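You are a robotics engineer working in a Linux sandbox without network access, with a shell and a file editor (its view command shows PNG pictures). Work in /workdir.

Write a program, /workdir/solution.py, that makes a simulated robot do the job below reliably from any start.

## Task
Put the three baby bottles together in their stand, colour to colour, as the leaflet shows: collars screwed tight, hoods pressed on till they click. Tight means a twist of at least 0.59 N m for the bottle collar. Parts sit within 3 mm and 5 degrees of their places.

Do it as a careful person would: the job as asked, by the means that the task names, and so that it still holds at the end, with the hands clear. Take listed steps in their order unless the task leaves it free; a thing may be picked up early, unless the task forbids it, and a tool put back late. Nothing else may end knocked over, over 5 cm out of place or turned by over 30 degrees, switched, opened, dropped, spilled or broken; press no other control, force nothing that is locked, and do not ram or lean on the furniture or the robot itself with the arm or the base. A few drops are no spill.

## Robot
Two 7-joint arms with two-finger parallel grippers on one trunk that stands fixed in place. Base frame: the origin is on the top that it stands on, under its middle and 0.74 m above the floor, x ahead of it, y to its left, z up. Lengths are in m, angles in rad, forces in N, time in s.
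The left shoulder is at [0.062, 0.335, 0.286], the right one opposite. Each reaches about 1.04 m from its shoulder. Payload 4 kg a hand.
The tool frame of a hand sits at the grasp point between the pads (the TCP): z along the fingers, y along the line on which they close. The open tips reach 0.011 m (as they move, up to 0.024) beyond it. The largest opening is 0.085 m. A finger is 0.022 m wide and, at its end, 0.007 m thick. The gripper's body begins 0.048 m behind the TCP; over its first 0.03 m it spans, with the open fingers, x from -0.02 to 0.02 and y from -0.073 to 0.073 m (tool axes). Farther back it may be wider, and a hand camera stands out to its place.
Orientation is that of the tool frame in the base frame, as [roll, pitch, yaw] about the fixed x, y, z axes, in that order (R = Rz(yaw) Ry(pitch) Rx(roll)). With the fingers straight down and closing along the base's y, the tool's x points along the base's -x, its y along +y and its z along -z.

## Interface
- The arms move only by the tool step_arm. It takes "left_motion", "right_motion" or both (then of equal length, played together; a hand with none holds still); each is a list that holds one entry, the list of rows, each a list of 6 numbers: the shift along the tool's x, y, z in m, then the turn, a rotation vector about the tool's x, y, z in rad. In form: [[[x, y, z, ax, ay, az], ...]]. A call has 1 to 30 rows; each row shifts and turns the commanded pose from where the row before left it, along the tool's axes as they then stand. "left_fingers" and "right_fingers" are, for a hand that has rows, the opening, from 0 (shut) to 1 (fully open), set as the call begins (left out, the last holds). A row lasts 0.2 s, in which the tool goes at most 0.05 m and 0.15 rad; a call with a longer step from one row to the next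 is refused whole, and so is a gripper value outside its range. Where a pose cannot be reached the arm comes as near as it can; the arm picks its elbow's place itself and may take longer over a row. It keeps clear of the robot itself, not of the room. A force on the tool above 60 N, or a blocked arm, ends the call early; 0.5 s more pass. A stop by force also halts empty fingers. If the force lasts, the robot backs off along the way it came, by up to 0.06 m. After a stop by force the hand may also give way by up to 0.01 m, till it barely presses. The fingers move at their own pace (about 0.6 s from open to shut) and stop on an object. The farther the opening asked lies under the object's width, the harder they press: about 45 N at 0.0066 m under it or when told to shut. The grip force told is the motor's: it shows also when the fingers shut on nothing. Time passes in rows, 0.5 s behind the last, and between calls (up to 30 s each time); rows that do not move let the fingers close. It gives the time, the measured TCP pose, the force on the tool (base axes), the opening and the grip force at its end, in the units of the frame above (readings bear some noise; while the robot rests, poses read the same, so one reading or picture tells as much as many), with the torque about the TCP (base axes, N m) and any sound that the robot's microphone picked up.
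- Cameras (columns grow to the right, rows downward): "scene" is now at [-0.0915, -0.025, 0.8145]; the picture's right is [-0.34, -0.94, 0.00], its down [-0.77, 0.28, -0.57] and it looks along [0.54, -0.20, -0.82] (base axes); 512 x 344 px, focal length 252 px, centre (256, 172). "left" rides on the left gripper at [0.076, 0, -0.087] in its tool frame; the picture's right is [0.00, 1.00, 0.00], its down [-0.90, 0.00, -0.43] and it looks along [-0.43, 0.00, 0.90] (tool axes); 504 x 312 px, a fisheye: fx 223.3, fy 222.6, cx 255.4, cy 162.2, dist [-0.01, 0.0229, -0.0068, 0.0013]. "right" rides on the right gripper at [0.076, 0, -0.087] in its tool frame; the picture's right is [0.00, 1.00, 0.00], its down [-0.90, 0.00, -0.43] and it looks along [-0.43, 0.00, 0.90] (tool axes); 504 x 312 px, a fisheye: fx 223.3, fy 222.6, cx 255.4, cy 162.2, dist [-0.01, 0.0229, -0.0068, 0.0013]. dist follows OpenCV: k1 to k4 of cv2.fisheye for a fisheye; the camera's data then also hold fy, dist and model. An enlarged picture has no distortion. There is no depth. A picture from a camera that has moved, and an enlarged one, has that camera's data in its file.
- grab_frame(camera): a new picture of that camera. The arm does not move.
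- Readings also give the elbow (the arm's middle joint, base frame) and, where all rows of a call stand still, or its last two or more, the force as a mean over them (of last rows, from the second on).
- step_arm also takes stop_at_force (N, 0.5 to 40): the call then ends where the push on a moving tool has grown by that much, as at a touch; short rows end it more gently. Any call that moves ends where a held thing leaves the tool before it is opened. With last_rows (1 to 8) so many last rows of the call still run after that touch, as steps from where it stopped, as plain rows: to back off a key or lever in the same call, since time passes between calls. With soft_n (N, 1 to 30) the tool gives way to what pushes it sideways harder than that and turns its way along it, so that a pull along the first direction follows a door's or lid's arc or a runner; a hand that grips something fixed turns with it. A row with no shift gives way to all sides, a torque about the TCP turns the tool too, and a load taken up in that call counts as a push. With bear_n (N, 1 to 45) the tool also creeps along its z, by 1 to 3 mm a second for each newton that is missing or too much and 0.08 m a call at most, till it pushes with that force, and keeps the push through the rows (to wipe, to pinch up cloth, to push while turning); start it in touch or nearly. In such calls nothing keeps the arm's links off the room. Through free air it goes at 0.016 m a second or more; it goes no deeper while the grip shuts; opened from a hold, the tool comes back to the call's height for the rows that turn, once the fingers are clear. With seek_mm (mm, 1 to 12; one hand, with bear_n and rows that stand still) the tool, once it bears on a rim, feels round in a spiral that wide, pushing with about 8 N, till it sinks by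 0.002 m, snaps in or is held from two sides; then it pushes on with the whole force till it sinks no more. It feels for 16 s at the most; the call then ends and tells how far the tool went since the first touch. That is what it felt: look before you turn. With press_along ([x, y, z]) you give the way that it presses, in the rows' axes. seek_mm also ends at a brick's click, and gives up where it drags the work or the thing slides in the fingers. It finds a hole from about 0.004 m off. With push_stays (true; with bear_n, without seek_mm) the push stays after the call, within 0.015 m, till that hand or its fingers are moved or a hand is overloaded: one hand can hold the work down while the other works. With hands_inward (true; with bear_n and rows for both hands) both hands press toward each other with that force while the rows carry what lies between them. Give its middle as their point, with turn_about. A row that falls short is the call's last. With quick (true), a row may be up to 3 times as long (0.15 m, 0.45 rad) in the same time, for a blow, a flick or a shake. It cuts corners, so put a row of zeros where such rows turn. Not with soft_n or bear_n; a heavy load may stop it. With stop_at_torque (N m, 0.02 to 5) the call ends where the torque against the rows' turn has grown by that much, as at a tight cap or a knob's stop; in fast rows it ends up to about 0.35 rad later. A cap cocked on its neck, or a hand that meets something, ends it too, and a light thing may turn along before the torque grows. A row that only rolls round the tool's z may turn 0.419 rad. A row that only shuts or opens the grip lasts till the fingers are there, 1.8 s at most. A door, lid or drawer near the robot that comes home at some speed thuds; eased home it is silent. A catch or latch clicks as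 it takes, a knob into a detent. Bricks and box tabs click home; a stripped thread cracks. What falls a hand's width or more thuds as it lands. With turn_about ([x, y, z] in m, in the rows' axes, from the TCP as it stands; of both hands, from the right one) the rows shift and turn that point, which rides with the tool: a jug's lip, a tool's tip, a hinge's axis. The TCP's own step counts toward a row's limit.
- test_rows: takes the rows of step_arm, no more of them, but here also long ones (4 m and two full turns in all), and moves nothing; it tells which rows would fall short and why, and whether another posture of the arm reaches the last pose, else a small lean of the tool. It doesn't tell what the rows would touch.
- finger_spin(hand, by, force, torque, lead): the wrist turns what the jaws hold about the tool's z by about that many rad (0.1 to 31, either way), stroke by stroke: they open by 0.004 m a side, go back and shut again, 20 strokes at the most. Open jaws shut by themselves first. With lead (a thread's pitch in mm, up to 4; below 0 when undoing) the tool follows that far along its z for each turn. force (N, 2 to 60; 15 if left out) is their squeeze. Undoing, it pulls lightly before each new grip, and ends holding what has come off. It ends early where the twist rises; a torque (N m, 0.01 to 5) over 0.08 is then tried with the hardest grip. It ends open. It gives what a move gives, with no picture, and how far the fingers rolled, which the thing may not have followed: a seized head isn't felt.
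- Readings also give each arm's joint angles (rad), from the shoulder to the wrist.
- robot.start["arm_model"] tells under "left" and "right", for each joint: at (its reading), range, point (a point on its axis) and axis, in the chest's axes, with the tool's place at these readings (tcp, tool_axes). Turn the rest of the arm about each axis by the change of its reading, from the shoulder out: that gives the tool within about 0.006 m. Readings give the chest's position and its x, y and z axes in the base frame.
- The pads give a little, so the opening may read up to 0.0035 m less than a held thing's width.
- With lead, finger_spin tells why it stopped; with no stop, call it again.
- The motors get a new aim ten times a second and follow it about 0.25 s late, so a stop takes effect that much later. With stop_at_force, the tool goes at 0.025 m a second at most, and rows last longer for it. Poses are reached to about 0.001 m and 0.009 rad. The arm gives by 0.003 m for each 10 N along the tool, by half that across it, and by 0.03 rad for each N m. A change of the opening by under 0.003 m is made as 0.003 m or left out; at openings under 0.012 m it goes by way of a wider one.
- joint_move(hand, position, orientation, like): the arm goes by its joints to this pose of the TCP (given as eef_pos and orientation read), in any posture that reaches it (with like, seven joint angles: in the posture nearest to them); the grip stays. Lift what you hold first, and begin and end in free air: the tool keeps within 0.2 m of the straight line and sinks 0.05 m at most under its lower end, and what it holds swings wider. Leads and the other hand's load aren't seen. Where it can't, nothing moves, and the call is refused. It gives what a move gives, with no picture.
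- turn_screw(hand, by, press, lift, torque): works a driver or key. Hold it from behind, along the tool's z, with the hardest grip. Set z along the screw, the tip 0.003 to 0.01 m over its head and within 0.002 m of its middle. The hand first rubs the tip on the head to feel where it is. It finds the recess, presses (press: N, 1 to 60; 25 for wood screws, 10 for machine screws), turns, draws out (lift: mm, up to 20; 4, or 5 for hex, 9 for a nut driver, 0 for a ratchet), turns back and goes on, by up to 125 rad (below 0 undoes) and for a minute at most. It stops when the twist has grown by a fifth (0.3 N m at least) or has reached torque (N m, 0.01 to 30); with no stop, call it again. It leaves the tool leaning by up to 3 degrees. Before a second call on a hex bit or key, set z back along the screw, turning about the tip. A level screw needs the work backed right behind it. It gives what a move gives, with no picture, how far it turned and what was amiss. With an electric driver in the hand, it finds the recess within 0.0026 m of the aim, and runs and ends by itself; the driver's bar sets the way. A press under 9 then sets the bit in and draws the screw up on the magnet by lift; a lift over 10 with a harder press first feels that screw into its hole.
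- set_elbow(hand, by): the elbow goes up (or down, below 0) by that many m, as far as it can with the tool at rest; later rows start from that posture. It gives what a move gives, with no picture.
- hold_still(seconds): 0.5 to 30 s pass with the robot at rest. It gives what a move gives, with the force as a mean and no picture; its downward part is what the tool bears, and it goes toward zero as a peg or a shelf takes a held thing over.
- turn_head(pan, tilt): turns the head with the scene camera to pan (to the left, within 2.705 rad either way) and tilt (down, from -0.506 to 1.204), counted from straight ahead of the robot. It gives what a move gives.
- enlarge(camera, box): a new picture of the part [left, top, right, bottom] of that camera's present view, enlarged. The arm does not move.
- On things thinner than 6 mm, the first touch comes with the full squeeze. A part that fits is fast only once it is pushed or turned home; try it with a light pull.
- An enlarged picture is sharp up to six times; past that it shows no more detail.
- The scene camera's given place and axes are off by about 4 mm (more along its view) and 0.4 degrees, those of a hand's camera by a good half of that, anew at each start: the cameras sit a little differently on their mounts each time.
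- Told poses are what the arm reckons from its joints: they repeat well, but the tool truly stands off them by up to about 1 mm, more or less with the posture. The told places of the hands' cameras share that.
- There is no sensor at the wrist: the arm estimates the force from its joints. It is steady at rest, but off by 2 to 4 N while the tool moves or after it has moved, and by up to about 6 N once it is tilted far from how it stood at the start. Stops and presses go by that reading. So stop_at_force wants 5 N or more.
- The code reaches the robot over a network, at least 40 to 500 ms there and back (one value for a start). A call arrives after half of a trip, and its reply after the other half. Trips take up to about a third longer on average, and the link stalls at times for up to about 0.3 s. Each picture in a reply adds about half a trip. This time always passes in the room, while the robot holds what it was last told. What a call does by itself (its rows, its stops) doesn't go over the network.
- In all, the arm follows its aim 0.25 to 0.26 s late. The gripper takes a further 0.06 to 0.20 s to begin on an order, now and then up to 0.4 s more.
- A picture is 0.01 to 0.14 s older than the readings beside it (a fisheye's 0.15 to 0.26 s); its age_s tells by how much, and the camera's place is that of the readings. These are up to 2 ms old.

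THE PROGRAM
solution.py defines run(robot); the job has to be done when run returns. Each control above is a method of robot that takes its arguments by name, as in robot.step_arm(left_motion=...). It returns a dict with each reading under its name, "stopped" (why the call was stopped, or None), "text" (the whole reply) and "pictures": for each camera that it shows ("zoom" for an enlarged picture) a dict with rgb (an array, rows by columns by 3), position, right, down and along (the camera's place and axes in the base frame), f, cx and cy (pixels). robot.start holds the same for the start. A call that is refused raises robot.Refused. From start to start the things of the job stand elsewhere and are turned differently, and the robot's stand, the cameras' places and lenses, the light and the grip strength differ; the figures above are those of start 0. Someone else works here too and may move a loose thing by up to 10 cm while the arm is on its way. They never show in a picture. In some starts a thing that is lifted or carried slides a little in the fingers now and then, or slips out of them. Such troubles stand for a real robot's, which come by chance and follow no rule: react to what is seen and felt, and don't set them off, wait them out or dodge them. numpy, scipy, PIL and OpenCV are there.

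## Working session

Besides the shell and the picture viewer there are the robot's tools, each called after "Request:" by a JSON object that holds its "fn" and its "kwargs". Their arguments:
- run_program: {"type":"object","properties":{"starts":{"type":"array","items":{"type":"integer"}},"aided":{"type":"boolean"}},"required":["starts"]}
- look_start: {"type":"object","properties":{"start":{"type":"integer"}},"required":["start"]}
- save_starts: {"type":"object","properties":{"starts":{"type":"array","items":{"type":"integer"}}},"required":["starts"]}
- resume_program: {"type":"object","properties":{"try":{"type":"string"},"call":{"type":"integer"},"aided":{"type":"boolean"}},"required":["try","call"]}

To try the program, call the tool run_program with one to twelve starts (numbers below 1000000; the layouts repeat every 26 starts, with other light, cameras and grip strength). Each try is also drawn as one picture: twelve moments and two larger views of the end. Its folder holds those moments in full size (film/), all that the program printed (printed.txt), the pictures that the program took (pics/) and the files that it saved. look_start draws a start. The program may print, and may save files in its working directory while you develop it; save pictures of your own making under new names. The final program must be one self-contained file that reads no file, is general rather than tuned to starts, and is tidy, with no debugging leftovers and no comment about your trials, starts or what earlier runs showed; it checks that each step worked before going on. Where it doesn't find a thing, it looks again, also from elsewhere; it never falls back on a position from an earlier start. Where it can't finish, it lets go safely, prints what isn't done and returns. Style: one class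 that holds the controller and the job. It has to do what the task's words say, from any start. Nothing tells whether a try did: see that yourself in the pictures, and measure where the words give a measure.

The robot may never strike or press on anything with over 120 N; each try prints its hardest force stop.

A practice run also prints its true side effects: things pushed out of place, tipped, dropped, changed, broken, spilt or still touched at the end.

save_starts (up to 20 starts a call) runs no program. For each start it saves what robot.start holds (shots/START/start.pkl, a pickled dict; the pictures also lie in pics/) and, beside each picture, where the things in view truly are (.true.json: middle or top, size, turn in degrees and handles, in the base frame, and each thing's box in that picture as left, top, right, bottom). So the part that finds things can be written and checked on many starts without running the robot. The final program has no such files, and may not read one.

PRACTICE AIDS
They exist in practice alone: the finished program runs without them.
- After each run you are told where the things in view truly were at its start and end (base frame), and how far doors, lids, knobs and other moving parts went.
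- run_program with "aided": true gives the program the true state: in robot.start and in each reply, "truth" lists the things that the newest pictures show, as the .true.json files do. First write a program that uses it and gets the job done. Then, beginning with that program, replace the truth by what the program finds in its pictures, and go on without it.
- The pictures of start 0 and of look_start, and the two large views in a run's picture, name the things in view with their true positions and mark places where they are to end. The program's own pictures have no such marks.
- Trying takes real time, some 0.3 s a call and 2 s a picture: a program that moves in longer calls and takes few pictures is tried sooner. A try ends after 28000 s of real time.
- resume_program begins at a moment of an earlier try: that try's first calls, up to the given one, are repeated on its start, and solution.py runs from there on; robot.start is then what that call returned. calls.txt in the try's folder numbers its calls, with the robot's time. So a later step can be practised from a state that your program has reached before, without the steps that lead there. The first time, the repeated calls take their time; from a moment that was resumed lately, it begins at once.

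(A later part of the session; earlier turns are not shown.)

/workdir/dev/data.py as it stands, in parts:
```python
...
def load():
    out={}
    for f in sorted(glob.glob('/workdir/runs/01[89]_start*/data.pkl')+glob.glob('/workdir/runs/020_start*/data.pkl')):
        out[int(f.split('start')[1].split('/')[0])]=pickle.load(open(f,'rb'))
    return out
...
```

```bash
cd /workdir; cat dev/wrap.py; cat solution.py; ls runs/020_start45; wc runs/020_start45/log.txt
```

```text
"""dev wrapper: logs everything to log.txt, compares with truth, saves fits"""
import sys,pickle,time,traceback
sys.path.insert(0,'/workdir')
import job
from job import *
np.set_printoptions(precision=4,suppress=True,linewidth=200)
N={'bottle':'baby bottle','teat':'bottle teat','dome':'bottle teat','collar':'bottle collar','hood':'bottle hood','ring':'bottle stand'}
class Dev(job.BottleAssembler):
    def __init__(s,robot):
        s.f=open('log.txt','w'); s.n=0; s.truth=robot.start.get('truth') or []; s.fits=[]; s.t0=time.time()
        super().__init__(robot)
    def log(s,*a): print(*a,file=s.f,flush=True)
    def call(s,name,**k):
        s.n+=1
        r=super().call(name,**k)
        if r.get('truth'): s.truth=r['truth']
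        h=s.hand or k.get('hand')
        if name in('step_arm','joint_move') and h:
            o={a:(round(b,3) if isinstance(b,float) else b) for a,b in k.items() if 'motion' not in a and a not in('press_along','turn_about','like','orientation','position')}
            rows=k.get(h+'_motion',[[]])[0]
            extra=[l[:150] for l in r['text'].split('\n') if not l.startswith(('t:','left_','right_','chest','head')) and 'joints allow' not in l and l.strip()]
            p,R=s.pose(h)
            s.log('  #%d %.0fs %s %d %s p%s yaw%.2f tilt%.3f F%s T%s w%.4f g%.0f'%(s.n,r['t'],name[:4]+h[0],len(rows),o or '',p,np.arctan2(R[0,1],-R[1,1]),np.arctan2(R[2,0],-R[2,2]),np.round(r[h+'_wrist_force'],0),np.round(r[h+'_ft_torque'],2),r[h+'_gripper_width'],r[h+'_finger_force']),np.round(r[h+'_joint angles'],1) if len(rows)>12 else '',extra or '')
        return r
    def true(s,kind,xy):
        T=[t for t in s.truth if t['name']==N[kind]]
        if not T: return None
        if kind=='ring':
            t=T[0]; T=[dict(t,centre=np.array(t['centre'])+k*.081*level(np.radians(t['yaw']))) for k in(-1,0,1)]
        return min(T,key=lambda t:np.linalg.norm(np.array(t['centre'][:2])-xy[:2]))
    def show(s,tag,fit):
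        top=fit.things[-1]; t=s.true(top.kind,top.foot)
        mid=top.foot+top.axis*OUTLINES[top.kind][-1][1]/2
        s.log('  FIT%d %s %s %s score %.2f shown %.2f x%s'%(len(s.fits),tag,top.colour,top.kind,fit.score,fit.shown,np.round(fit.x*1000,1)),'' if t is None else 'err%s true foot %s tilt %s est foot %.4f tilt %.1f'%(np.round((mid[:2]-t['centre'][:2])*1000,1),t['foot_top_z'][0],t['tilt'],top.foot[2],np.degrees(np.arccos(min(1,top.axis[2])))))
        a,b,c=fit.canvas; im=(np.dstack([(1-c)*.5,b*c,a])*255).astype(np.uint8); cv2.putText(im,'%d %.2f'%(len(s.fits),fit.score),(0,10),0,.35,(255,255,255)); s.fits.append(cv2.resize(im,(128,128)))
    def locate(s,things,*a,**k):
        fit=super().locate(things,*a,**k); s.show('locate',fit); return fit
    def gauge(s):
        r=super().gauge()
        for g in s.gauged: s.show('gauge',g)
        return r
    def calibrate(s):
        s.log('== calibrate',s.hand)
        try: super().calibrate()
        finally: s.log('  mount',s.mount_errors.get(s.hand,np.zeros(1))*1000,'misfit',np.round(getattr(s,'misfit',np.zeros(1))*1000,2))
    def state(s,xy,r=.04):
        s.log('  TRUE',[(t['name'].split()[-1],t['centre'],t['yaw'],t['tilt'],t['foot_top_z'][0]) for t in s.truth if np.linalg.norm(np.array(t['centre'][:2])-xy[:2])<r or 'stand' in t['name']])
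    def search(s,found,near=None):
        r=super().search(found,near); s.log('== search',r,'leaflet',s.leaflet,'holes',s.holes)
        for p in s.loose():
            t=s.true(p.kind,p.foot); s.log('    ',p.colour,p.kind,p.foot[:2],'%.2f'%p.score,t and np.round((p.foot[:2]-t['centre'][:2])*1000))
        return r
    def run(s):
        try: super().run()
        except BaseException:
            s.log(traceback.format_exc()); print(traceback.format_exc()[-400:])
        finally:
            if s.fits:
                F=s.fits+[s.fits[0]*0]*(-len(s.fits)%12); cv2.imwrite('fits.png',np.vstack([np.hstack(F[i:i+12]) for i in range(0,len(F),12)]))
            print('real %.0fs'%(time.time()-s.t0),{c:len(v) for c,v in s.fitted.items()},sorted(s.tight))
def logged(name):
    def f(s,*a,**k):
        s.log('==',name,*[(x.colour,x.kind,x.foot) if hasattr(x,'foot') else np.round(x,2) if isinstance(x,float) else x for x in a if not callable(x)])
        return getattr(job.BottleAssembler,name)(s,*a,**k)
    setattr(Dev,name,f)
for n in ('take','put','screw','tighten','snap','survey','look_from','lost','bring_out','recover'):
    if hasattr(job.BottleAssembler,n): logged(n)
def run(robot): Dev(robot).run()
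import sys; sys.path.insert(0,'/workdir/dev')
from wrap import run as go
def run(robot): go(robot)
calls.txt
film
film.png
fits.png
log.txt
pics
printed.txt
solution.py
  291  5417 32839 runs/020_start45/log.txt
```

```bash
cd /workdir; sed -n 664,694p job.py; grep -E "FIT|==|mount|^    " runs/020_start45/log.txt | cut -c1-190
```

```text
        eye = self.camera_at(point, axes)['position']
        others = [self.in_hand(point, axes)] if self.held and held else []
        for thing in self.loose() + [t for c in self.holes for t in self.stack(c) + [solid('ring', c, self.holes[c])]]:
            in_front = np.linalg.norm(rims(thing).mean((0, 1)) - eye) < np.linalg.norm(target.foot - eye)
            itself = held and np.linalg.norm((thing.foot - target.foot)[:2]) < .03
            if not itself and (thing.colour == target.colour or in_front and thing.kind != 'ring'):
                others.append(thing)
        for thing in others:
            outline = [(r + .003, z + .003 * np.sign(z - .005)) for r, z in OUTLINES[thing.kind]]
            blocks.append(circles(outline, thing.foot, thing.axis))
        return blocks

    def viewpoint(self, things, hover, yaw, tilt, opening):
        """The place near the hover point from which the hand's camera sees the topmost of these things best."""
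        top, axes = things[-1], frames(yaw, tilt)
        shifts = np.array(list(product((0, .02, -.02, .04, -.04, .065, -.065, .09, -.09, .12, -.12), (0, .06, -.06), (0, .03, .07))))
        points = hover + shifts @ np.array([level(yaw), level(yaw + np.pi / 2), UP])
        reach, gap = self.leeway(self.hand, points, np.full(len(points), yaw), np.full(len(points), tilt), opening, carrying=True)
        costs = 6 * np.linalg.norm(shifts, axis=1) + 100 * np.maximum(.012 - gap, 0) + 300 * np.maximum(.002 - reach, 0)
        best = (np.inf, hover)
        for cost, point in sorted(zip(costs, points), key=lambda pair: pair[0]):
            if cost >= best[0]:
                break
            camera = self.camera_at(point, axes)
            sight = unit(rims(top).mean((0, 1)) - camera['position'])
            drawn = silhouette(np.zeros(camera['rgb'].shape[:2], np.uint8), lambda p: project(camera, p),
                               camera['position'], [top], top.colour)
            free = np.pad(np.ones(np.array(drawn.shape) - 60, np.uint8), 30)
            for block in self.hiding(top, point, axes, opening):
                paint(free, project(camera, block), 0)
            cost += 4 * (1 - (drawn * free).sum() / (drawn.sum() + 1)) + 2 * max(np.arccos(sight @ camera['along']) - .35, 0)
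== survey -0.9
== search True leaflet [ 0.5936 -0.2994 -0.7496] holes {'pink': array([ 0.3396, -0.3013,  0.034 ]), 'blue': array([ 0.3966, -0.3595,  0.034 ]), 'green': array([ 0.4536, -0.4178,  0.034 ])}
     pink hood [ 0.1329 -0.1094] 0.89 [1. 3.]
     pink bottle [ 0.6421 -0.4244] 0.88 [4. 3.]
     blue hood [ 0.2173 -0.1793] 0.86 [1. 3.]
     blue bottle [ 0.5436 -0.3568] 0.85 [4. 2.]
     green hood [ 0.0869 -0.2093] 0.85 [2. 2.]
     blue collar [ 0.2096 -0.0677] 0.78 [1. 2.]
     pink collar [ 0.392  -0.5494] 0.76 [1. 5.]
     green collar [ 0.3747 -0.2225] 0.75 [-0.  3.]
     amber teat [ 0.3461 -0.4908] 0.74 [0. 5.]
     amber teat [ 0.5404 -0.5845] 0.70 [-1.  6.]
     amber teat [ 0.2371 -0.4124] 0.67 [1. 5.]
     green bottle [ 0.4223 -0.6801] 0.49 [12.  5.]
== bring_out right
== calibrate right
  FIT0 locate blue collar score 0.86 shown 1.00 x[208.4 -67.7] err[-0.6  2.3] true foot 0.0 tilt 0 est foot 0.0000 tilt 0.0
  FIT1 locate blue collar score 0.90 shown 1.00 x[208.8 -68.8] err[-0.2  1.2] true foot 0.0 tilt 0 est foot 0.0000 tilt 0.0
  FIT2 locate blue collar score 0.80 shown 1.00 x[209.1 -69.5] err[0.1 0.5] true foot 0.0 tilt 0 est foot 0.0000 tilt 0.0
  FIT3 locate blue collar score 0.90 shown 1.00 x[209.5 -68.8] err[0.5 1.2] true foot 0.0 tilt 0 est foot 0.0000 tilt 0.0
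  FIT4 locate blue collar score 0.85 shown 1.00 x[210.2 -67.5] err[1.2 2.5] true foot 0.0 tilt 0 est foot 0.0000 tilt 0.0
  FIT5 locate blue collar score 0.89 shown 1.00 x[209. -68.] err[-0.  2.] true foot 0.0 tilt 0 est foot 0.0000 tilt 0.0
  mount [-0.2997 -0.4453  2.6005 -0.0753  0.1966  1.3769] misfit [ 0.15  0.06  0.04 -0.13 -0.06  0.04 -0.07 -0.16  0.04  0.27 -0.1  -0.08]
== take ('pink', 'bottle', array([ 0.6421, -0.4244,  0.    ])) -0.15 0.0
  FIT6 locate pink bottle score 0.96 shown 1.00 x[ 635.  -425.7] err[-3.   1.3] true foot 0.0 tilt 0 est foot 0.0000 tilt 0.0
== put pink 0.12 0.0
  FIT7 locate pink ring score 0.80 shown 1.00 x[ 338.7 -304.3] err[-1.   1.4] true foot 0.0 tilt 0 est foot 0.0340 tilt 0.0
  FIT8 gauge pink bottle score 0.92 shown 0.91 x[ 0.2 -1.5] err[-3.6  1.2] true foot 0.135 tilt 1 est foot 0.1349 tilt 0.1
  FIT9 gauge pink bottle score 0.96 shown 0.89 x[-1.2 -1.5  2.6  0.3] err[-2.1  1.3] true foot 0.135 tilt 1 est foot 0.1375 tilt 0.8
== bring_out right
== take ('blue', 'bottle', array([ 0.5436, -0.3568,  0.    ])) -0.05 0.0
  FIT10 locate blue bottle score 0.87 shown 1.00 x[ 536.6 -357.6] err[-3.4  1.4] true foot 0.0 tilt 0 est foot 0.0000 tilt 0.0
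== put blue -0.07 0.0
  FIT11 locate blue ring score 0.82 shown 1.00 x[ 396.1 -355. ] err[-0.9  1. ] true foot 0.0 tilt 0 est foot 0.0340 tilt 0.0
  FIT12 gauge blue bottle score 0.85 shown 0.90 x[ 0.6 -1.1] err[-4.1  1.2] true foot 0.133 tilt 0 est foot 0.1332 tilt 0.5
  FIT13 gauge blue bottle score 0.88 shown 0.93 x[ 4.5 -0.9 -9.7  1.7] err[-7.7  1.4] true foot 0.133 tilt 0 est foot 0.1237 tilt 5.3
== bring_out right
== take ('green', 'bottle', array([ 0.4223, -0.6801,  0.    ])) -0.76 0.0
  FIT14 locate green bottle score 0.92 shown 1.00 x[ 407.4 -681.5] err[-2.6  3.5] true foot 0.0 tilt 0 est foot 0.0000 tilt 0.0
== put green -0.21 0.0
  FIT15 locate green ring score 0.80 shown 0.99 x[ 442.7 -418.9] err[-0.1 -0.2] true foot 0.0 tilt 0 est foot 0.0340 tilt 0.0
  FIT16 gauge green bottle score 0.88 shown 0.91 x[-0.4 -1.6] err[-3.6  2.7] true foot 0.135 tilt 0 est foot 0.1345 tilt 0.3
  FIT17 gauge green bottle score 0.93 shown 0.94 x[  3.4  -1.4 -10.2   1.8] err[-7.3  3.2] true foot 0.135 tilt 0 est foot 0.1245 tilt 5.2
== bring_out right
== take ('amber', 'teat', array([ 0.3461, -0.4908,  0.    ])) -0.5 0.0
  FIT18 locate amber teat score 0.99 shown 1.00 x[ 344.4 -493.6] err[-1.6  2.4] true foot 0.0 tilt 0 est foot 0.0000 tilt 0.0
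== put pink 0.11 0.0
  FIT19 locate pink bottle score 0.84 shown 1.00 x[ 347.5 -279.1  348.4 -279.9] err[-1.5  0.9] true foot 0.006 tilt 0 est foot 0.0060 tilt 0.0
  FIT20 gauge amber teat score 0.95 shown 0.76 x[-1.  -1.8] err[-1.   1.6] true foot 0.145 tilt 0 est foot 0.1448 tilt 0.2
  FIT21 gauge amber teat score 0.96 shown 0.76 x[-0.3 -1.7 -1.1  0. ] err[-1.7  1.5] true foot 0.145 tilt 0 est foot 0.1437 tilt 0.2
== bring_out right
== take ('amber', 'teat', array([ 0.5404, -0.5845,  0.    ])) -0.48 0.0
  FIT22 locate amber teat score 0.99 shown 1.00 x[ 540.1 -588.6] err[-0.9  1.4] true foot 0.0 tilt 0 est foot 0.0000 tilt 0.0
== put blue -0.06 0.0
  FIT23 locate blue bottle score 0.69 shown 1.00 x[ 399.5 -344.8  398.6 -344.5] err[-0.5  1.2] true foot 0.006 tilt 0 est foot 0.0060 tilt 0.0
  FIT24 gauge amber teat score 0.92 shown 0.75 x[-0.8 -1.7] err[-1.   1.8] true foot 0.144 tilt 0 est foot 0.1441 tilt 0.4
  FIT25 gauge amber teat score 0.93 shown 0.75 x[-0.2 -1.7 -0.9 -0.2] err[-1.5  1.9] true foot 0.144 tilt 0 est foot 0.1432 tilt 0.3
== bring_out right
== take ('amber', 'teat', array([ 0.2371, -0.4124,  0.    ])) -0.42 -0.35
  FIT26 locate amber teat score 0.97 shown 1.00 x[ 235.  -414.8] err[-1.   2.2] true foot 0.0 tilt 0 est foot 0.0000 tilt 0.0
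== put green -0.22 -0.35
  FIT27 locate green bottle score 0.83 shown 1.00 x[ 447.1 -407.9  449.  -409.2] err[-2.9  2.1] true foot 0.006 tilt 0 est foot 0.0060 tilt 0.0
  FIT28 gauge amber teat score 0.91 shown 0.80 x[ 1.3 -2.2] err[-1.6  2.4] true foot 0.145 tilt 2 est foot 0.1457 tilt 0.4
  FIT29 gauge amber teat score 0.93 shown 0.83 x[ 4.4 -2.1 -2.5  1.6] err[-4.8  3.1] true foot 0.145 tilt 2 est foot 0.1432 tilt 4.7
== bring_out right
== take ('blue', 'collar', array([ 0.2096, -0.0677,  0.    ])) 1.07 0.0
  FIT30 locate blue collar score 0.82 shown 1.00 x[208.9 -68.7] err[-0.1  1.3] true foot 0.0 tilt 0 est foot 0.0000 tilt 0.0
== put blue -0.03 0.0
  FIT31 locate amber teat score 0.98 shown 1.00 x[ 399.6 -343.2] err[-0.4  1.8] true foot 0.109 tilt 0 est foot 0.1090 tilt 0.0
  FIT32 gauge blue collar score 0.83 shown 0.92 x[ 1.4 -1.8] err[-0.1  1.9] true foot 0.18 tilt 0 est foot 0.1801 tilt 0.2
  FIT33 gauge blue collar score 0.83 shown 0.93 x[ 2.4 -1.7 -1.5  0.7] err[-1.1  1.8] true foot 0.18 tilt 0 est foot 0.1786 tilt 2.3
== screw blue
== bring_out right
  FIT34 locate blue collar score 0.76 shown 1.00 x[ 400.6 -345.1  399.4 -343. ] err[ 0.6 -1.1] true foot 0.109 tilt 0 est foot 0.1030 tilt 0.0
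  #169 351s stepr 27 {'bear_n': 25, 'stop_at_torque': 0.2} p[ 0.4    -0.345   0.1248] yaw-0.08 tilt0.007 F[ 0. -1.  2.] T[ 0.14  0.2  -0.02] w0.0476 g48 [-0.3  0.4 -0.3  2.1  0.2  0.7 -0.2] 
== bring_out right
== take ('pink', 'collar', array([ 0.392 , -0.5494,  0.    ])) -0.58 0.0
  FIT35 locate pink collar score 0.88 shown 1.00 x[ 390.4 -552.8] err[-0.6  1.2] true foot 0.0 tilt 0 est foot 0.0000 tilt 0.0
== put pink -0.09 0.0
  FIT36 locate amber teat score 0.99 shown 1.00 x[ 348.4 -277.6] err[-0.6  1.4] true foot 0.109 tilt 0 est foot 0.1090 tilt 0.0
  FIT37 gauge pink collar score 0.82 shown 0.91 x[-1.2 -1.7] err[-0.6  1.4] true foot 0.179 tilt 0 est foot 0.1798 tilt 0.2
  FIT38 gauge pink collar score 0.81 shown 0.92 x[-0.  -1.6 -2.   0.7] err[-1.8  1.4] true foot 0.179 tilt 0 est foot 0.1778 tilt 2.2
== screw pink
== bring_out right
  FIT39 locate pink collar score 0.82 shown 1.00 x[ 350.  -279.5  349.1 -277.8] err[ 1.  -1.5] true foot 0.109 tilt 0 est foot 0.1030 tilt 0.0
  #209 443s stepr 27 {'bear_n': 25, 'stop_at_torque': 0.2} p[ 0.3491 -0.2785  0.1246] yaw0.20 tilt0.005 F[-0. -1.  3.] T[0.27 0.21 0.  ] w0.0473 g48 [-0.   0.3 -0.3  2.3  0.1  0.6 -0.1] ['st
== bring_out right
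== take ('green', 'collar', array([ 0.3747, -0.2225,  0.    ])) 1.19 -0.35
  FIT40 locate green collar score 0.74 shown 1.00 x[ 383.9 -217.5] err[-0.1  1.5] true foot 0.0 tilt 0 est foot 0.0000 tilt 0.0
== put green -0.19 -0.35
  FIT41 locate amber teat score 0.97 shown 0.97 x[ 448.6 -406.4] err[-0.4  1.6] true foot 0.109 tilt 0 est foot 0.1090 tilt 0.0
  FIT42 gauge green collar score 0.77 shown 0.93 x[ 2.8 -1.8] err[-0.6  1.4] true foot 0.18 tilt 0 est foot 0.1797 tilt 0.3
  FIT43 gauge green collar score 0.77 shown 0.92 x[ 1.2 -2.   0.8  1.1] err[0.9 1.3] true foot 0.18 tilt 0 est foot 0.1805 tilt 3.3
    try: super().run()
         ~~~~~~~~~~~^^
    self.fit_next(kind)
    ~~~~~~~~~~~~~^^^^^^
    self.put(colour, plan.give, plan.tilt)
    ~~~~~~~~^^^^^^^^^^^^^^^^^^^^^^^^^^^^^^
    return getattr(job.BottleAssembler,name)(s,*a,**k)
           ~~~~~~~~~~~~~~~~~~~~~~~~~~~~~~~~~^^^^^^^^^^
    raise RuntimeError(f'the {kind} does not go in')
```

View /workdir/runs/020_start45/fits.png

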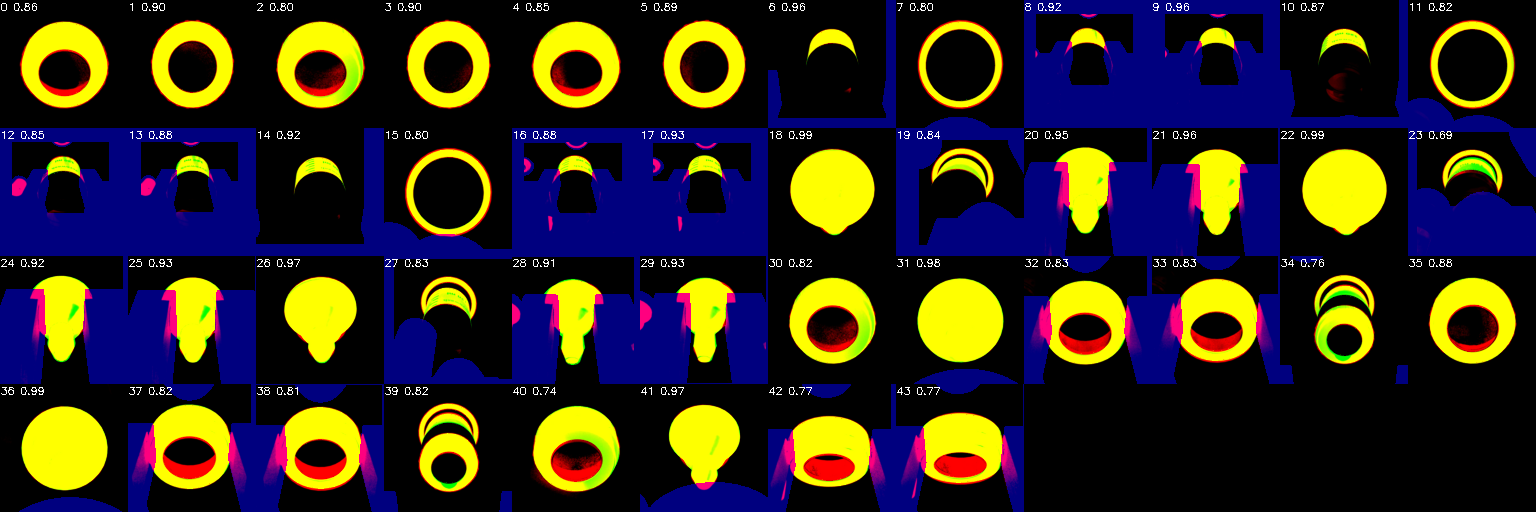

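```bash
cd /workdir; awk '/== take \(.pink., .bottle/{f=1} /== take \(.amber/{if(c++==1)exit} f' runs/020_start45/log.txt | cut -c1-260
```

```text
== take ('pink', 'bottle', array([ 0.6421, -0.4244,  0.    ])) -0.15 0.0
  #31 61s stepr 29 {'right_fingers': 0.8} p[ 0.6619 -0.4278  0.1613] yaw-0.15 tilt-0.004 F[ 0. -0.  1.] T[ 0.16  0.1  -0.07] w0.0681 g0 [-0.4  0.9 -0.6  1.   0.5  1.3 -0.3] 
  FIT6 locate pink bottle score 0.96 shown 1.00 x[ 635.  -425.7] err[-3.   1.3] true foot 0.0 tilt 0 est foot 0.0000 tilt 0.0
  #33 63s stepr 3  p[ 0.6347 -0.4252  0.1419] yaw-0.16 tilt0.005 F[-0.  0.  0.] T[-0.04  0.02 -0.09] w0.0681 g0  
  #34 67s stepr 4 {'stop_at_force': 12} p[ 0.6353 -0.4251  0.0714] yaw-0.15 tilt-0.000 F[-1.  0.  1.] T[0.04 0.03 0.05] w0.0681 g0  
  #35 68s stepr 2 {'right_fingers': 0.471} p[ 0.6354 -0.4252  0.0717] yaw-0.15 tilt-0.000 F[-1.  0.  1.] T[ 0.08 -0.01  0.07] w0.0497 g39  
  #36 70s stepr 4  p[ 0.6354 -0.4248  0.1569] yaw-0.15 tilt-0.000 F[ 0. -0.  0.] T[ 0.12  0.16 -0.06] w0.0497 g39  
== put pink 0.12 0.0
  #37 73s stepr 13  p[ 0.3002 -0.3065  0.2066] yaw0.12 tilt-0.002 F[ 1. -1.  0.] T[0.16 0.21 0.08] w0.0491 g39 [-0.8  0.  -0.9  2.2  0.   0.9  0. ] 
  FIT7 locate pink ring score 0.80 shown 1.00 x[ 338.7 -304.3] err[-1.   1.4] true foot 0.0 tilt 0 est foot 0.0340 tilt 0.0
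  FIT8 gauge pink bottle score 0.92 shown 0.91 x[ 0.2 -1.5] err[-3.6  1.2] true foot 0.135 tilt 1 est foot 0.1349 tilt 0.1
  FIT9 gauge pink bottle score 0.96 shown 0.89 x[-1.2 -1.5  2.6  0.3] err[-2.1  1.3] true foot 0.135 tilt 1 est foot 0.1375 tilt 0.8
  #40 76s stepr 10  p[ 0.3395 -0.3045  0.1133] yaw0.13 tilt0.000 F[ 0. -2.  1.] T[ 0.34 -0.01  0.13] w0.0491 g39  
  #41 77s stepr 3  p[ 0.3395 -0.3046  0.1142] yaw0.12 tilt0.000 F[ 0. -2.  0.] T[ 0.26 -0.03 -0.04] w0.0491 g39  
  #42 79s stepr 3  p[ 0.3383 -0.304   0.1142] yaw0.12 tilt0.000 F[ 0. -2. -0.] T[ 0.21  0.01 -0.03] w0.0491 g39  
  #43 80s stepr 3  p[ 0.3392 -0.3047  0.1124] yaw0.12 tilt-0.004 F[ 0. -1.  0.] T[ 0.29  0.15 -0.16] w0.0491 g39  
  #44 83s stepr 14 {'bear_n': 8} p[ 0.3397 -0.3039  0.0872] yaw0.12 tilt-0.005 F[-0. -1.  0.] T[ 0.21  0.13 -0.07] w0.0491 g39 [-0.4  0.4 -0.7  2.3  0.5  0.5 -0.5] 
  #45 100s stepr 5 {'bear_n': 12, 'seek_mm': 4} p[ 0.3422 -0.2942  0.0775] yaw0.15 tilt-0.007 F[-6. -0.  9.] T[ 0.13  0.2  -0.02] w0.0491 g46  ['the right tool went since the first touch: [0.0029, 0.0099, -0.0003]']
  #46 101s stepr 1 {'right_fingers': 0.729} p[ 0.3421 -0.2941  0.0774] yaw0.15 tilt-0.005 F[ 0. -1.  0.] T[ 0.07  0.18 -0.01] w0.0619 g0  
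  #47 103s stepr 4  p[ 0.3451 -0.2946  0.1506] yaw0.15 tilt0.002 F[-1. -1.  1.] T[ 0.27 -0.03 -0.13] w0.0619 g0  
== bring_out right
== take ('blue', 'bottle', array([ 0.5436, -0.3568,  0.    ])) -0.05 0.0
  #48 105s stepr 8 {'right_fingers': 0.8} p[ 0.5634 -0.3582  0.1613] yaw-0.04 tilt-0.002 F[-0. -0.  1.] T[ 0.07  0.02 -0.04] w0.0681 g0  
  FIT10 locate blue bottle score 0.87 shown 1.00 x[ 536.6 -357.6] err[-3.4  1.4] true foot 0.0 tilt 0 est foot 0.0000 tilt 0.0
  #50 107s stepr 3  p[ 0.5365 -0.3577  0.1418] yaw-0.05 tilt0.003 F[-0. -1.  1.] T[ 0.22  0.07 -0.02] w0.0681 g0  
  #51 111s stepr 4 {'stop_at_force': 12} p[ 0.5365 -0.3575  0.071 ] yaw-0.04 tilt-0.004 F[-1. -0.  0.] T[ 0.13 -0.02  0.07] w0.0681 g0  
  #52 112s stepr 2 {'right_fingers': 0.471} p[ 0.5366 -0.3575  0.0711] yaw-0.04 tilt-0.004 F[-1. -0.  1.] T[ 0.13 -0.02  0.06] w0.0491 g39  
  #53 114s stepr 4  p[ 0.5367 -0.3576  0.1568] yaw-0.04 tilt-0.004 F[0. 0. 1.] T[ 0.13  0.13 -0.21] w0.0491 g40  
== put blue -0.07 0.0
  #54 116s stepr 7  p[ 0.3563 -0.3558  0.2043] yaw-0.07 tilt0.004 F[ 0. -2.  1.] T[ 0.29  0.15 -0.13] w0.0491 g39  
  FIT11 locate blue ring score 0.82 shown 1.00 x[ 396.1 -355. ] err[-0.9  1. ] true foot 0.0 tilt 0 est foot 0.0340 tilt 0.0
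  FIT12 gauge blue bottle score 0.85 shown 0.90 x[ 0.6 -1.1] err[-4.1  1.2] true foot 0.133 tilt 0 est foot 0.1332 tilt 0.5
  FIT13 gauge blue bottle score 0.88 shown 0.93 x[ 4.5 -0.9 -9.7  1.7] err[-7.7  1.4] true foot 0.133 tilt 0 est foot 0.1237 tilt 5.3
  #57 119s stepr 10  p[ 0.3958 -0.3557  0.114 ] yaw-0.07 tilt-0.002 F[-0. -0.  0.] T[ 0.    0.05 -0.04] w0.0491 g40  
  #58 120s stepr 3  p[ 0.3955 -0.3553  0.1134] yaw-0.07 tilt0.003 F[ 0. -0.  0.] T[0.06 0.08 0.06] w0.0491 g40  
  #59 122s stepr 3  p[ 0.3964 -0.3547  0.1128] yaw-0.07 tilt-0.002 F[0. 0. 1.] T[0.01 0.08 0.1 ] w0.0491 g40  
  #60 123s stepr 3  p[ 0.3955 -0.3551  0.1129] yaw-0.07 tilt-0.002 F[-0.  0.  0.] T[-0.01  0.    0.03] w0.0491 g39  
  #61 126s stepr 14 {'bear_n': 8} p[ 0.3947 -0.355   0.09  ] yaw-0.07 tilt-0.005 F[-2. -2.  2.] T[0.06 0.18 0.02] w0.0491 g39 [-0.5  0.5 -0.6  2.2  0.5  0.6 -0.5] 
  #62 145s stepr 5 {'bear_n': 12, 'seek_mm': 4} p[ 0.3929 -0.353   0.0774] yaw-0.03 tilt-0.007 F[-7. -6. 10.] T[-0.03  0.34  0.09] w0.0491 g38  ['the right tool went since the first touch: [-0.0024, 0.0017, 0.0003]']
  #63 146s stepr 1 {'right_fingers': 0.729} p[ 0.3931 -0.353   0.0773] yaw-0.02 tilt-0.007 F[ 0. -0.  0.] T[0.08 0.23 0.02] w0.0619 g0  
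  #64 148s stepr 4  p[ 0.3958 -0.351   0.1494] yaw-0.04 tilt0.000 F[-1. -0. -0.] T[ 0.08  0.05 -0.11] w0.0619 g0  
== bring_out right
== take ('green', 'bottle', array([ 0.4223, -0.6801,  0.    ])) -0.76 0.0
  #65 151s stepr 12 {'right_fingers': 0.8} p[ 0.4362 -0.6949  0.161 ] yaw-0.77 tilt0.000 F[0. 0. 0.] T[0.06 0.21 0.  ] w0.0681 g0  
  FIT14 locate green bottle score 0.92 shown 1.00 x[ 407.4 -681.5] err[-2.6  3.5] true foot 0.0 tilt 0 est foot 0.0000 tilt 0.0
  #67 153s stepr 3  p[ 0.4067 -0.6804  0.1423] yaw-0.77 tilt0.000 F[ 0. -1.  1.] T[ 0.15  0.17 -0.03] w0.0681 g0  
  #68 156s stepr 4 {'stop_at_force': 12} p[ 0.4079 -0.6815  0.0714] yaw-0.77 tilt0.000 F[ 0. -2.  1.] T[0.22 0.19 0.07] w0.0681 g0  
  #69 158s stepr 2 {'right_fingers': 0.471} p[ 0.408  -0.6816  0.0717] yaw-0.77 tilt0.000 F[ 0. -2.  1.] T[0.23 0.18 0.09] w0.0497 g41  
  #70 159s stepr 4  p[ 0.4075 -0.6816  0.157 ] yaw-0.77 tilt0.000 F[ 2. -2.  0.] T[ 0.3   0.26 -0.08] w0.0497 g40  
== put green -0.21 0.0
  #71 162s stepr 10  p[ 0.4141 -0.41    0.2062] yaw-0.21 tilt0.002 F[ 0. -2.  1.] T[0.34 0.15 0.06] w0.0491 g39  
  FIT15 locate green ring score 0.80 shown 0.99 x[ 442.7 -418.9] err[-0.1 -0.2] true foot 0.0 tilt 0 est foot 0.0340 tilt 0.0
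  FIT16 gauge green bottle score 0.88 shown 0.91 x[-0.4 -1.6] err[-3.6  2.7] true foot 0.135 tilt 0 est foot 0.1345 tilt 0.3
  FIT17 gauge green bottle score 0.93 shown 0.94 x[  3.4  -1.4 -10.2   1.8] err[-7.3  3.2] true foot 0.135 tilt 0 est foot 0.1245 tilt 5.2
  #74 165s stepr 10  p[ 0.4443 -0.4192  0.1133] yaw-0.21 tilt-0.004 F[-0. -1. -0.] T[0.17 0.09 0.03] w0.0491 g39  
  #75 166s stepr 3  p[ 0.4431 -0.4193  0.1142] yaw-0.21 tilt0.003 F[-0. -1. -0.] T[ 0.2   0.1  -0.02] w0.0491 g39  
  #76 168s stepr 3  p[ 0.4431 -0.4193  0.1142] yaw-0.21 tilt0.003 F[-0. -1. -1.] T[ 0.19  0.1  -0.02] w0.0491 g39  
  #77 169s stepr 3  p[ 0.4432 -0.4192  0.1132] yaw-0.21 tilt-0.003 F[ 0. -1. -0.] T[ 0.22  0.19 -0.09] w0.0491 g39  
  #78 172s stepr 14 {'bear_n': 8} p[ 0.4433 -0.4187  0.0901] yaw-0.21 tilt-0.003 F[-2. -1.  1.] T[ 0.23 -0.16  0.11] w0.0491 g39 [-0.6  0.6 -0.5  2.   0.4  0.7 -0.4] 
  #79 186s stepr 5 {'bear_n': 12, 'seek_mm': 4} p[ 0.4471 -0.4095  0.0778] yaw-0.18 tilt-0.011 F[-6.  2. 11.] T[0.33 0.26 0.02] w0.0491 g38  ['the right tool went since the first touch: [0.004, 0.0094, 0.0001]']
  #80 188s stepr 1 {'right_fingers': 0.729} p[ 0.4471 -0.4095  0.0778] yaw-0.18 tilt-0.009 F[-0.  0.  1.] T[0.09 0.12 0.05] w0.0619 g0  
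  #81 189s stepr 4  p[ 0.4494 -0.4104  0.1501] yaw-0.18 tilt-0.004 F[-1. -1.  0.] T[ 0.19 -0.01 -0.08] w0.0619 g0  
== bring_out right
== take ('amber', 'teat', array([ 0.3461, -0.4908,  0.    ])) -0.5 0.0
  #82 192s stepr 7 {'right_fingers': 0.494} p[ 0.3457 -0.4906  0.1058] yaw-0.50 tilt0.000 F[-0. -1.  1.] T[0.07 0.06 0.1 ] w0.0421 g0  
  FIT18 locate amber teat score 0.99 shown 1.00 x[ 344.4 -493.6] err[-1.6  2.4] true foot 0.0 tilt 0 est foot 0.0000 tilt 0.0
  #84 194s stepr 3  p[ 0.3443 -0.4936  0.0768] yaw-0.51 tilt0.000 F[-1.  0.  1.] T[ 0.04 -0.09 -0.14] w0.0421 g0  
  #85 196s stepr 3 {'stop_at_force': 12} p[ 0.3442 -0.4936  0.0357] yaw-0.50 tilt0.000 F[-0. -1.  2.] T[0.23 0.11 0.1 ] w0.0421 g0  
  #86 199s stepr 2 {'right_fingers': 0.165} p[ 0.3442 -0.4936  0.0357] yaw-0.50 tilt0.000 F[-0. -1.  2.] T[0.24 0.12 0.1 ] w0.0231 g46  
  #87 200s stepr 4  p[ 0.3443 -0.4939  0.0954] yaw-0.50 tilt0.000 F[-0. -1.  1.] T[ 0.2   0.1  -0.11] w0.0231 g47  
== put pink 0.11 0.0
  #88 202s stepr 8  p[ 0.358  -0.3022  0.1805] yaw0.11 tilt0.003 F[ 0. -2.  1.] T[ 0.21  0.09 -0.04] w0.0231 g47  
  FIT19 locate pink bottle score 0.84 shown 1.00 x[ 347.5 -279.1  348.4 -279.9] err[-1.5  0.9] true foot 0.006 tilt 0 est foot 0.0060 tilt 0.0
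  FIT20 gauge amber teat score 0.95 shown 0.76 x[-1.  -1.8] err[-1.   1.6] true foot 0.145 tilt 0 est foot 0.1448 tilt 0.2
  FIT21 gauge amber teat score 0.96 shown 0.76 x[-0.3 -1.7 -1.1  0. ] err[-1.7  1.5] true foot 0.145 tilt 0 est foot 0.1437 tilt 0.2
  #91 205s stepr 7  p[ 0.3465 -0.279   0.157 ] yaw0.11 tilt-0.000 F[ 0. -1.  1.] T[0.28 0.17 0.03] w0.0231 g46  
  #92 206s stepr 3  p[ 0.3465 -0.279   0.157 ] yaw0.11 tilt-0.000 F[ 0. -1.  1.] T[0.3  0.18 0.03] w0.0231 g47  
  #93 208s stepr 3  p[ 0.3463 -0.2789  0.1564] yaw0.11 tilt-0.003 F[ 0. -1.  1.] T[ 0.2   0.14 -0.03] w0.0231 g46  
  #94 209s stepr 3  p[ 0.347  -0.2797  0.1563] yaw0.11 tilt-0.004 F[-0. -1.  0.] T[0.22 0.02 0.  ] w0.0231 g46  
  #95 211s stepr 8 {'bear_n': 8} p[ 0.3471 -0.2793  0.1447] yaw0.11 tilt-0.002 F[-1. -1.  8.] T[0.06 0.12 0.03] w0.0231 g46  
  #96 212s stepr 1 {'right_fingers': 0.424} p[ 0.3471 -0.2793  0.1447] yaw0.11 tilt-0.002 F[-0. -1.  1.] T[0.09 0.2  0.12] w0.0364 g0  
  #97 214s stepr 4  p[ 0.3462 -0.2791  0.2175] yaw0.11 tilt-0.002 F[-0.  0. -0.] T[-0.02  0.02 -0.05] w0.0364 g0  
== bring_out right
```

```bash
cd /workdir; awk '/== put blue -0.03/{f=1} /== take \(.pink., .collar/{exit} f' runs/020_start45/log.txt | cut -c1-300; awk '/== put green -0.19/{f=1} f' runs/020_start45/log.txt | cut -c1-300 | head -14; ls runs/020_start45/pics | head -80 | tr '\n' ' '
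```

```text
== put blue -0.03 0.0
  #139 281s stepr 12  p[ 0.379  -0.344   0.2041] yaw-0.03 tilt0.002 F[ 1. -0.  1.] T[ 0.03  0.25 -0.09] w0.0476 g47  
  FIT31 locate amber teat score 0.98 shown 1.00 x[ 399.6 -343.2] err[-0.4  1.8] true foot 0.109 tilt 0 est foot 0.1090 tilt 0.0
  FIT32 gauge blue collar score 0.83 shown 0.92 x[ 1.4 -1.8] err[-0.1  1.9] true foot 0.18 tilt 0 est foot 0.1801 tilt 0.2
  FIT33 gauge blue collar score 0.83 shown 0.93 x[ 2.4 -1.7 -1.5  0.7] err[-1.1  1.8] true foot 0.18 tilt 0 est foot 0.1786 tilt 2.3
  #142 284s stepr 8  p[ 0.4008 -0.3428  0.1444] yaw-0.03 tilt-0.002 F[ 0. -1.  1.] T[0.11 0.25 0.02] w0.0476 g48  
  #143 285s stepr 3  p[ 0.4012 -0.3433  0.1456] yaw-0.03 tilt-0.002 F[ 0. -1.  1.] T[ 0.17  0.31 -0.08] w0.0476 g47  
  #144 286s stepr 3  p[ 0.4012 -0.3433  0.1456] yaw-0.03 tilt-0.002 F[ 0. -1.  1.] T[ 0.16  0.33 -0.08] w0.0476 g48  
  #145 288s stepr 3  p[ 0.3999 -0.3434  0.1445] yaw-0.03 tilt-0.002 F[ 1. -1.  1.] T[ 0.18  0.27 -0.08] w0.0476 g48  
  #146 290s stepr 8 {'bear_n': 8} p[ 0.3991 -0.3434  0.1342] yaw-0.03 tilt0.003 F[ 0. -2.  0.] T[0.09 0.33 0.  ] w0.0476 g48  
  #147 291s stepr 1 {'right_fingers': 0.694} p[ 0.4006 -0.3437  0.1345] yaw-0.03 tilt0.003 F[ 1. -1.  1.] T[ 0.17  0.19 -0.07] w0.0595 g0  
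  #148 292s stepr 4  p[ 0.3997 -0.3438  0.2097] yaw-0.03 tilt0.003 F[ 1. -1.  0.] T[ 0.12  0.3  -0.09] w0.0595 g0  
== screw blue
== bring_out right
  #149 297s stepr 18 {'right_fingers': 0.682} p[ 0.4003 -0.3437  0.2002] yaw1.93 tilt-0.000 F[0. 0. 1.] T[0.07 0.11 0.01] w0.0595 g0 [-0.9  0.5 -1.2  2.   0.5  1.1  1.4] 
  FIT34 locate blue collar score 0.76 shown 1.00 x[ 400.6 -345.1  399.4 -343. ] err[ 0.6 -1.1] true foot 0.109 tilt 0 est foot 0.1030 tilt 0.0
  #151 298s stepr 3  p[ 0.4004 -0.3448  0.1852] yaw1.93 tilt0.002 F[ 1. -1.  2.] T[ 0.12  0.28 -0.05] w0.0595 g0  
  #152 302s stepr 4 {'stop_at_force': 12} p[ 0.4005 -0.3449  0.13  ] yaw1.93 tilt0.002 F[ 0. -2.  1.] T[0.23 0.22 0.01] w0.0595 g0  
  #153 303s stepr 2 {'right_fingers': 0.353} p[ 0.4006 -0.345   0.1303] yaw1.93 tilt-0.002 F[ 0. -1.  2.] T[0.18 0.09 0.02] w0.0473 g48  
  #154 305s stepr 5 {'bear_n': 25} p[ 0.4013 -0.3452  0.1299] yaw1.93 tilt-0.002 F[-4. -2. 25.] T[0.25 0.37 0.05] w0.0473 g48  
  #155 311s stepr 27 {'bear_n': 25, 'stop_at_torque': 0.2} p[ 0.4002 -0.3436  0.1271] yaw-1.84 tilt-0.003 F[-2.  1. 24.] T[0.18 0.54 0.09] w0.0468 g48 [-0.   0.3  0.   2.1 -0.   0.7 -1.8] 
  #156 313s stepr 1 {'right_fingers': 0.682} p[ 0.3996 -0.3436  0.1274] yaw-1.84 tilt-0.003 F[ 0. -1. -0.] T[ 0.12  0.15 -0.09] w0.0577 g0  
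  #157 320s stepr 30  p[ 0.3997 -0.3459  0.1178] yaw1.59 tilt0.002 F[-0. -2.  1.] T[0.37 0.12 0.03] w0.0577 g0 [-0.7  0.5 -0.9  2.1  0.6  0.8  1. ] 
  #158 321s stepr 5  p[ 0.4004 -0.346   0.1182] yaw1.93 tilt0.000 F[-1. -0. -0.] T[ 0.1  -0.02 -0.06] w0.0577 g0  
  #159 323s stepr 3  p[ 0.4005 -0.3449  0.1278] yaw1.94 tilt0.000 F[-0. -1.  1.] T[ 0.05  0.1  -0.01] w0.0577 g0  
  #160 324s stepr 2 {'right_fingers': 0.353} p[ 0.4004 -0.3448  0.1278] yaw1.94 tilt0.000 F[-0. -1.  1.] T[0.07 0.1  0.02] w0.0476 g47  
  #161 326s stepr 5 {'bear_n': 25} p[ 0.4008 -0.3448  0.1274] yaw1.94 tilt-0.000 F[-4. -1. 24.] T[0.11 0.31 0.01] w0.0476 g48  
  #162 332s stepr 27 {'bear_n': 25, 'stop_at_torque': 0.2} p[ 0.4005 -0.3445  0.1249] yaw-1.84 tilt0.000 F[-5.  0. 24.] T[ 0.12  0.55 -0.02] w0.0476 g48 [ 0.   0.4  0.1  2.1 -0.1  0.7 -1.7] 
  #163 334s stepr 1 {'right_fingers': 0.682} p[ 0.4005 -0.3446  0.1241] yaw-1.84 tilt0.000 F[-0. -1. -0.] T[ 0.22  0.1  -0.01] w0.0585 g0  
  #164 340s stepr 30  p[ 0.3998 -0.3463  0.1166] yaw1.59 tilt0.003 F[ 1. -1. -0.] T[ 0.26  0.13 -0.05] w0.0585 g0 [-0.7  0.5 -0.8  2.1  0.5  0.7  1.1] 
  #165 342s stepr 5  p[ 0.3993 -0.3461  0.1167] yaw1.93 tilt-0.002 F[ 0. -1.  0.] T[ 0.09  0.19 -0.1 ] w0.0585 g0  
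  #166 343s stepr 3  p[ 0.4007 -0.3449  0.1261] yaw1.93 tilt0.003 F[-0. -1.  1.] T[ 0.02  0.22 -0.05] w0.0585 g0  
  #167 344s stepr 2 {'right_fingers': 0.353} p[ 0.4007 -0.3449  0.1261] yaw1.93 tilt0.003 F[-0. -1.  1.] T[ 0.05  0.25 -0.06] w0.0476 g48  
  #168 346s stepr 5 {'bear_n': 25} p[ 0.4014 -0.3447  0.1258] yaw1.93 tilt0.004 F[-5. -1. 24.] T[ 0.12  0.49 -0.04] w0.0476 g47  
  #169 351s stepr 27 {'bear_n': 25, 'stop_at_torque': 0.2} p[ 0.4    -0.345   0.1248] yaw-0.08 tilt0.007 F[ 0. -1.  2.] T[ 0.14  0.2  -0.02] w0.0476 g48 [-0.3  0.4 -0.3  2.1  0.2  0.7 -0.2] ['stopped in row 15 (right hand): the torque grew by the amount asked; the commanded pose is now the measured 
  #170 352s stepr 1 {'right_fingers': 0.682} p[ 0.3999 -0.3449  0.1247] yaw-0.08 tilt0.007 F[ 1. -1.  1.] T[ 0.17  0.17 -0.01] w0.0585 g0  
  #171 358s stepr 24  p[ 0.4007 -0.3453  0.1248] yaw1.94 tilt-0.002 F[ 1. -1.  0.] T[ 0.16  0.26 -0.1 ] w0.0585 g0 [-0.7  0.5 -0.9  2.1  0.6  0.8  1.4] 
  #172 359s stepr 4  p[ 0.4012 -0.3451  0.2003] yaw1.94 tilt0.000 F[ 1.  0. -0.] T[ 0.05  0.19 -0.07] w0.0585 g0  
== bring_out right
== put green -0.19 -0.35
  #221 467s stepr 15  p[ 0.454  -0.4108  0.205 ] yaw-0.19 tilt-0.348 F[ 1. -1.  2.] T[ 0.16  0.13 -0.06] w0.0476 g48 [-0.2  0.6 -0.   1.5  0.   1.4  0. ] 
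  FIT41 locate amber teat score 0.97 shown 0.97 x[ 448.6 -406.4] err[-0.4  1.6] true foot 0.109 tilt 0 est foot 0.1090 tilt 0.0
  FIT42 gauge green collar score 0.77 shown 0.93 x[ 2.8 -1.8] err[-0.6  1.4] true foot 0.18 tilt 0 est foot 0.1797 tilt 0.3
  FIT43 gauge green collar score 0.77 shown 0.92 x[ 1.2 -2.   0.8  1.1] err[0.9 1.3] true foot 0.18 tilt 0 est foot 0.1805 tilt 3.3
  #224 470s stepr 7  p[ 0.4541 -0.4064  0.1466] yaw-0.19 tilt-0.354 F[ 1. -0.  0.] T[ 0.11  0.24 -0.1 ] w0.0476 g48  
  #225 471s stepr 3  p[ 0.4542 -0.4078  0.1464] yaw-0.19 tilt-0.347 F[ 1. -0.  1.] T[0.   0.17 0.08] w0.0476 g48  
  #226 472s stepr 3  p[ 0.4541 -0.4078  0.1464] yaw-0.19 tilt-0.347 F[ 1. -0.  1.] T[0.01 0.16 0.07] w0.0476 g48  
  #227 474s stepr 3  p[ 0.4532 -0.4071  0.1462] yaw-0.19 tilt-0.347 F[ 1. -1.  1.] T[0.1  0.34 0.02] w0.0476 g48  
  #228 476s stepr 8 {'bear_n': 8} p[ 0.454  -0.4074  0.1424] yaw-0.19 tilt-0.347 F[-0.  0.  8.] T[-0.1   0.2   0.05] w0.0476 g48  
  #229 493s stepr 5 {'bear_n': 12, 'seek_mm': 4} p[ 0.4539 -0.4077  0.1422] yaw-0.18 tilt-0.347 F[-0. -1. 10.] T[-0.01  0.06 -0.2 ] w0.0476 g48  ['the right tool went since the first touch: [-0.0001, -0.0004, -0.0003]']
Traceback (most recent call last):
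  File "/workdir/dev/wrap.py", line 54, in run
    try: super().run()
000_left.json 000_left.png 000_right.json 000_right.png 000_scene.json 000_scene.png 010_scene.json 010_scene.png 011_zoom.json 011_zoom.png 012_zoom.json 012_zoom.png 013_zoom.json 013_zoom.png 014_zoom.json 014_zoom.png 015_zoom.json 015_zoom.png 016_zoom.json 016_zoom.png 017_zoom.json 017_zoom.png 018_zoom.json 018_zoom.png 019_zoom.json 019_zoom.png 023_zoom.json 023_zoom.png 026_zoom.json 026_zoom.png 028_zoom.json 028_zoom.png 031_zoom.json 031_zoom.png 033_zoom.json 033_zoom.png 036_zoom.json 036_zoom.png 039_zoom.json 039_zoom.png 047_zoom.json 047_zoom.png 048_zoom.json 048_zoom.png 061_zoom.json 061_zoom.png 068_zoom.json 068_zoom.png 069_zoom.json 069_zoom.png 082_zoom.json 082_zoom.png 090_zoom.json 090_zoom.png 091_zoom.json 091_zoom.png 103_zoom.json 103_zoom.png 110_zoom.json 110_zoom.png 111_zoom.json 111_zoom.png 121_zoom.json 121_zoom.png 132_zoom.json 132_zoom.png 133_zoom.json 133_zoom.png 143_zoom.json 143_zoom.png 149_zoom.json 149_zoom.png 150_zoom.json 150_zoom.png 160_zoom.json 160_zoom.png 167_zoom.json 167_zoom.png 168_zoom.json 168_zoom.png 
```

```bash
cd /workdir; ls runs/020_start45/pics | tail -40 | tr '\n' ' '; cat runs/020_start45/pics/000_right.json; grep -n "enlarge" runs/020_start45/calls.txt | tail -12; python3 - <<'E'
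import pickle,numpy as np
s=pickle.load(open('shots/19/start.pkl','rb'))
m=s['arm_model']['right']; t=np.array(m['tcp']); p=np.array(m['point'][6]); a=np.array(m['axis'][6]); print(np.cross(t-p,a), m['tool_axes'], a)
E
```

```text
103_zoom.json 103_zoom.png 110_zoom.json 110_zoom.png 111_zoom.json 111_zoom.png 121_zoom.json 121_zoom.png 132_zoom.json 132_zoom.png 133_zoom.json 133_zoom.png 143_zoom.json 143_zoom.png 149_zoom.json 149_zoom.png 150_zoom.json 150_zoom.png 160_zoom.json 160_zoom.png 167_zoom.json 167_zoom.png 168_zoom.json 168_zoom.png 178_zoom.json 178_zoom.png 205_zoom.json 205_zoom.png 212_zoom.json 212_zoom.png 213_zoom.json 213_zoom.png 223_zoom.json 223_zoom.png 250_zoom.json 250_zoom.png 258_zoom.json 258_zoom.png 259_zoom.json 259_zoom.png {"position": [0.3493, -0.458, 0.4198], "right": [-0.0012, 1.0, -0.0003], "down": [0.9026, 0.0012, 0.4305], "along": [0.4305, 0.0001, -0.9026], "f": 223.3, "cx": 255.4, "cy": 162.2, "fy": 222.6, "dist": [-0.01, 0.0229, -0.0068, 0.0013], "model": "fisheye", "age_s": 0.183}125:125 256.6 s enlarge
134:134 271.3 s enlarge
140:140 281.0 s enlarge
141:141 281.3 s enlarge
150:150 296.9 s enlarge
174:174 364.7 s enlarge
180:180 374.5 s enlarge
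181:181 374.8 s enlarge
190:190 390.4 s enlarge
215:215 455.6 s enlarge
222:222 467.4 s enlarge
223:223 467.7 s enlarge
[-4.32e-05  1.30e-05 -7.00e-08] [[-1.0, 0.0003, -0.0015], [0.0003, 1.0, -0.0004], [0.0015, -0.0004, -1.0]] [-1.5e-03  4.0e-04  1.0e+00]
```

```bash
cd /workdir; cat dev/tile.py; python3 dev/tile.py 3 500 runs/020_start45/pics/{047,048,111,133,168,259}_zoom.png; cat runs/020_start45/pics/168_zoom.json
```

```text
import cv2,sys,numpy as np,glob
def tile(fs,out='/workdir/pics/a.png',cols=2,w=756,label=True):
    ims=[]
    for f in fs:
        i=cv2.imread(f) if isinstance(f,str) else f
        i=cv2.resize(i,(w,int(i.shape[0]*w/i.shape[1])),interpolation=cv2.INTER_CUBIC if w>i.shape[1] else cv2.INTER_AREA)
        if isinstance(f,str) and label: cv2.putText(i,f.split('/')[-1][:-4],(4,14),0,.45,(0,255,255),1)
        ims.append(i)
    H=max(i.shape[0] for i in ims)
    ims=[np.pad(i,((0,H-i.shape[0]),(0,0),(0,0))) for i in ims]
    while len(ims)%cols: ims.append(np.zeros_like(ims[0]))
    cv2.imwrite(out,np.vstack([np.hstack(ims[i:i+cols]) for i in range(0,len(ims),cols)]))
if __name__=='__main__':
    tile(sys.argv[3:],cols=int(sys.argv[1]),w=int(sys.argv[2]))
{"position": [0.4546, -0.3444, 0.2905], "right": [-0.0267, -0.9996, -0.0002], "down": [-0.9034, 0.024, 0.4281], "along": [-0.4279, 0.0116, -0.9038], "f": 837.4, "cx": 266.8, "cy": 88.0, "age_s": 0.204}
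```

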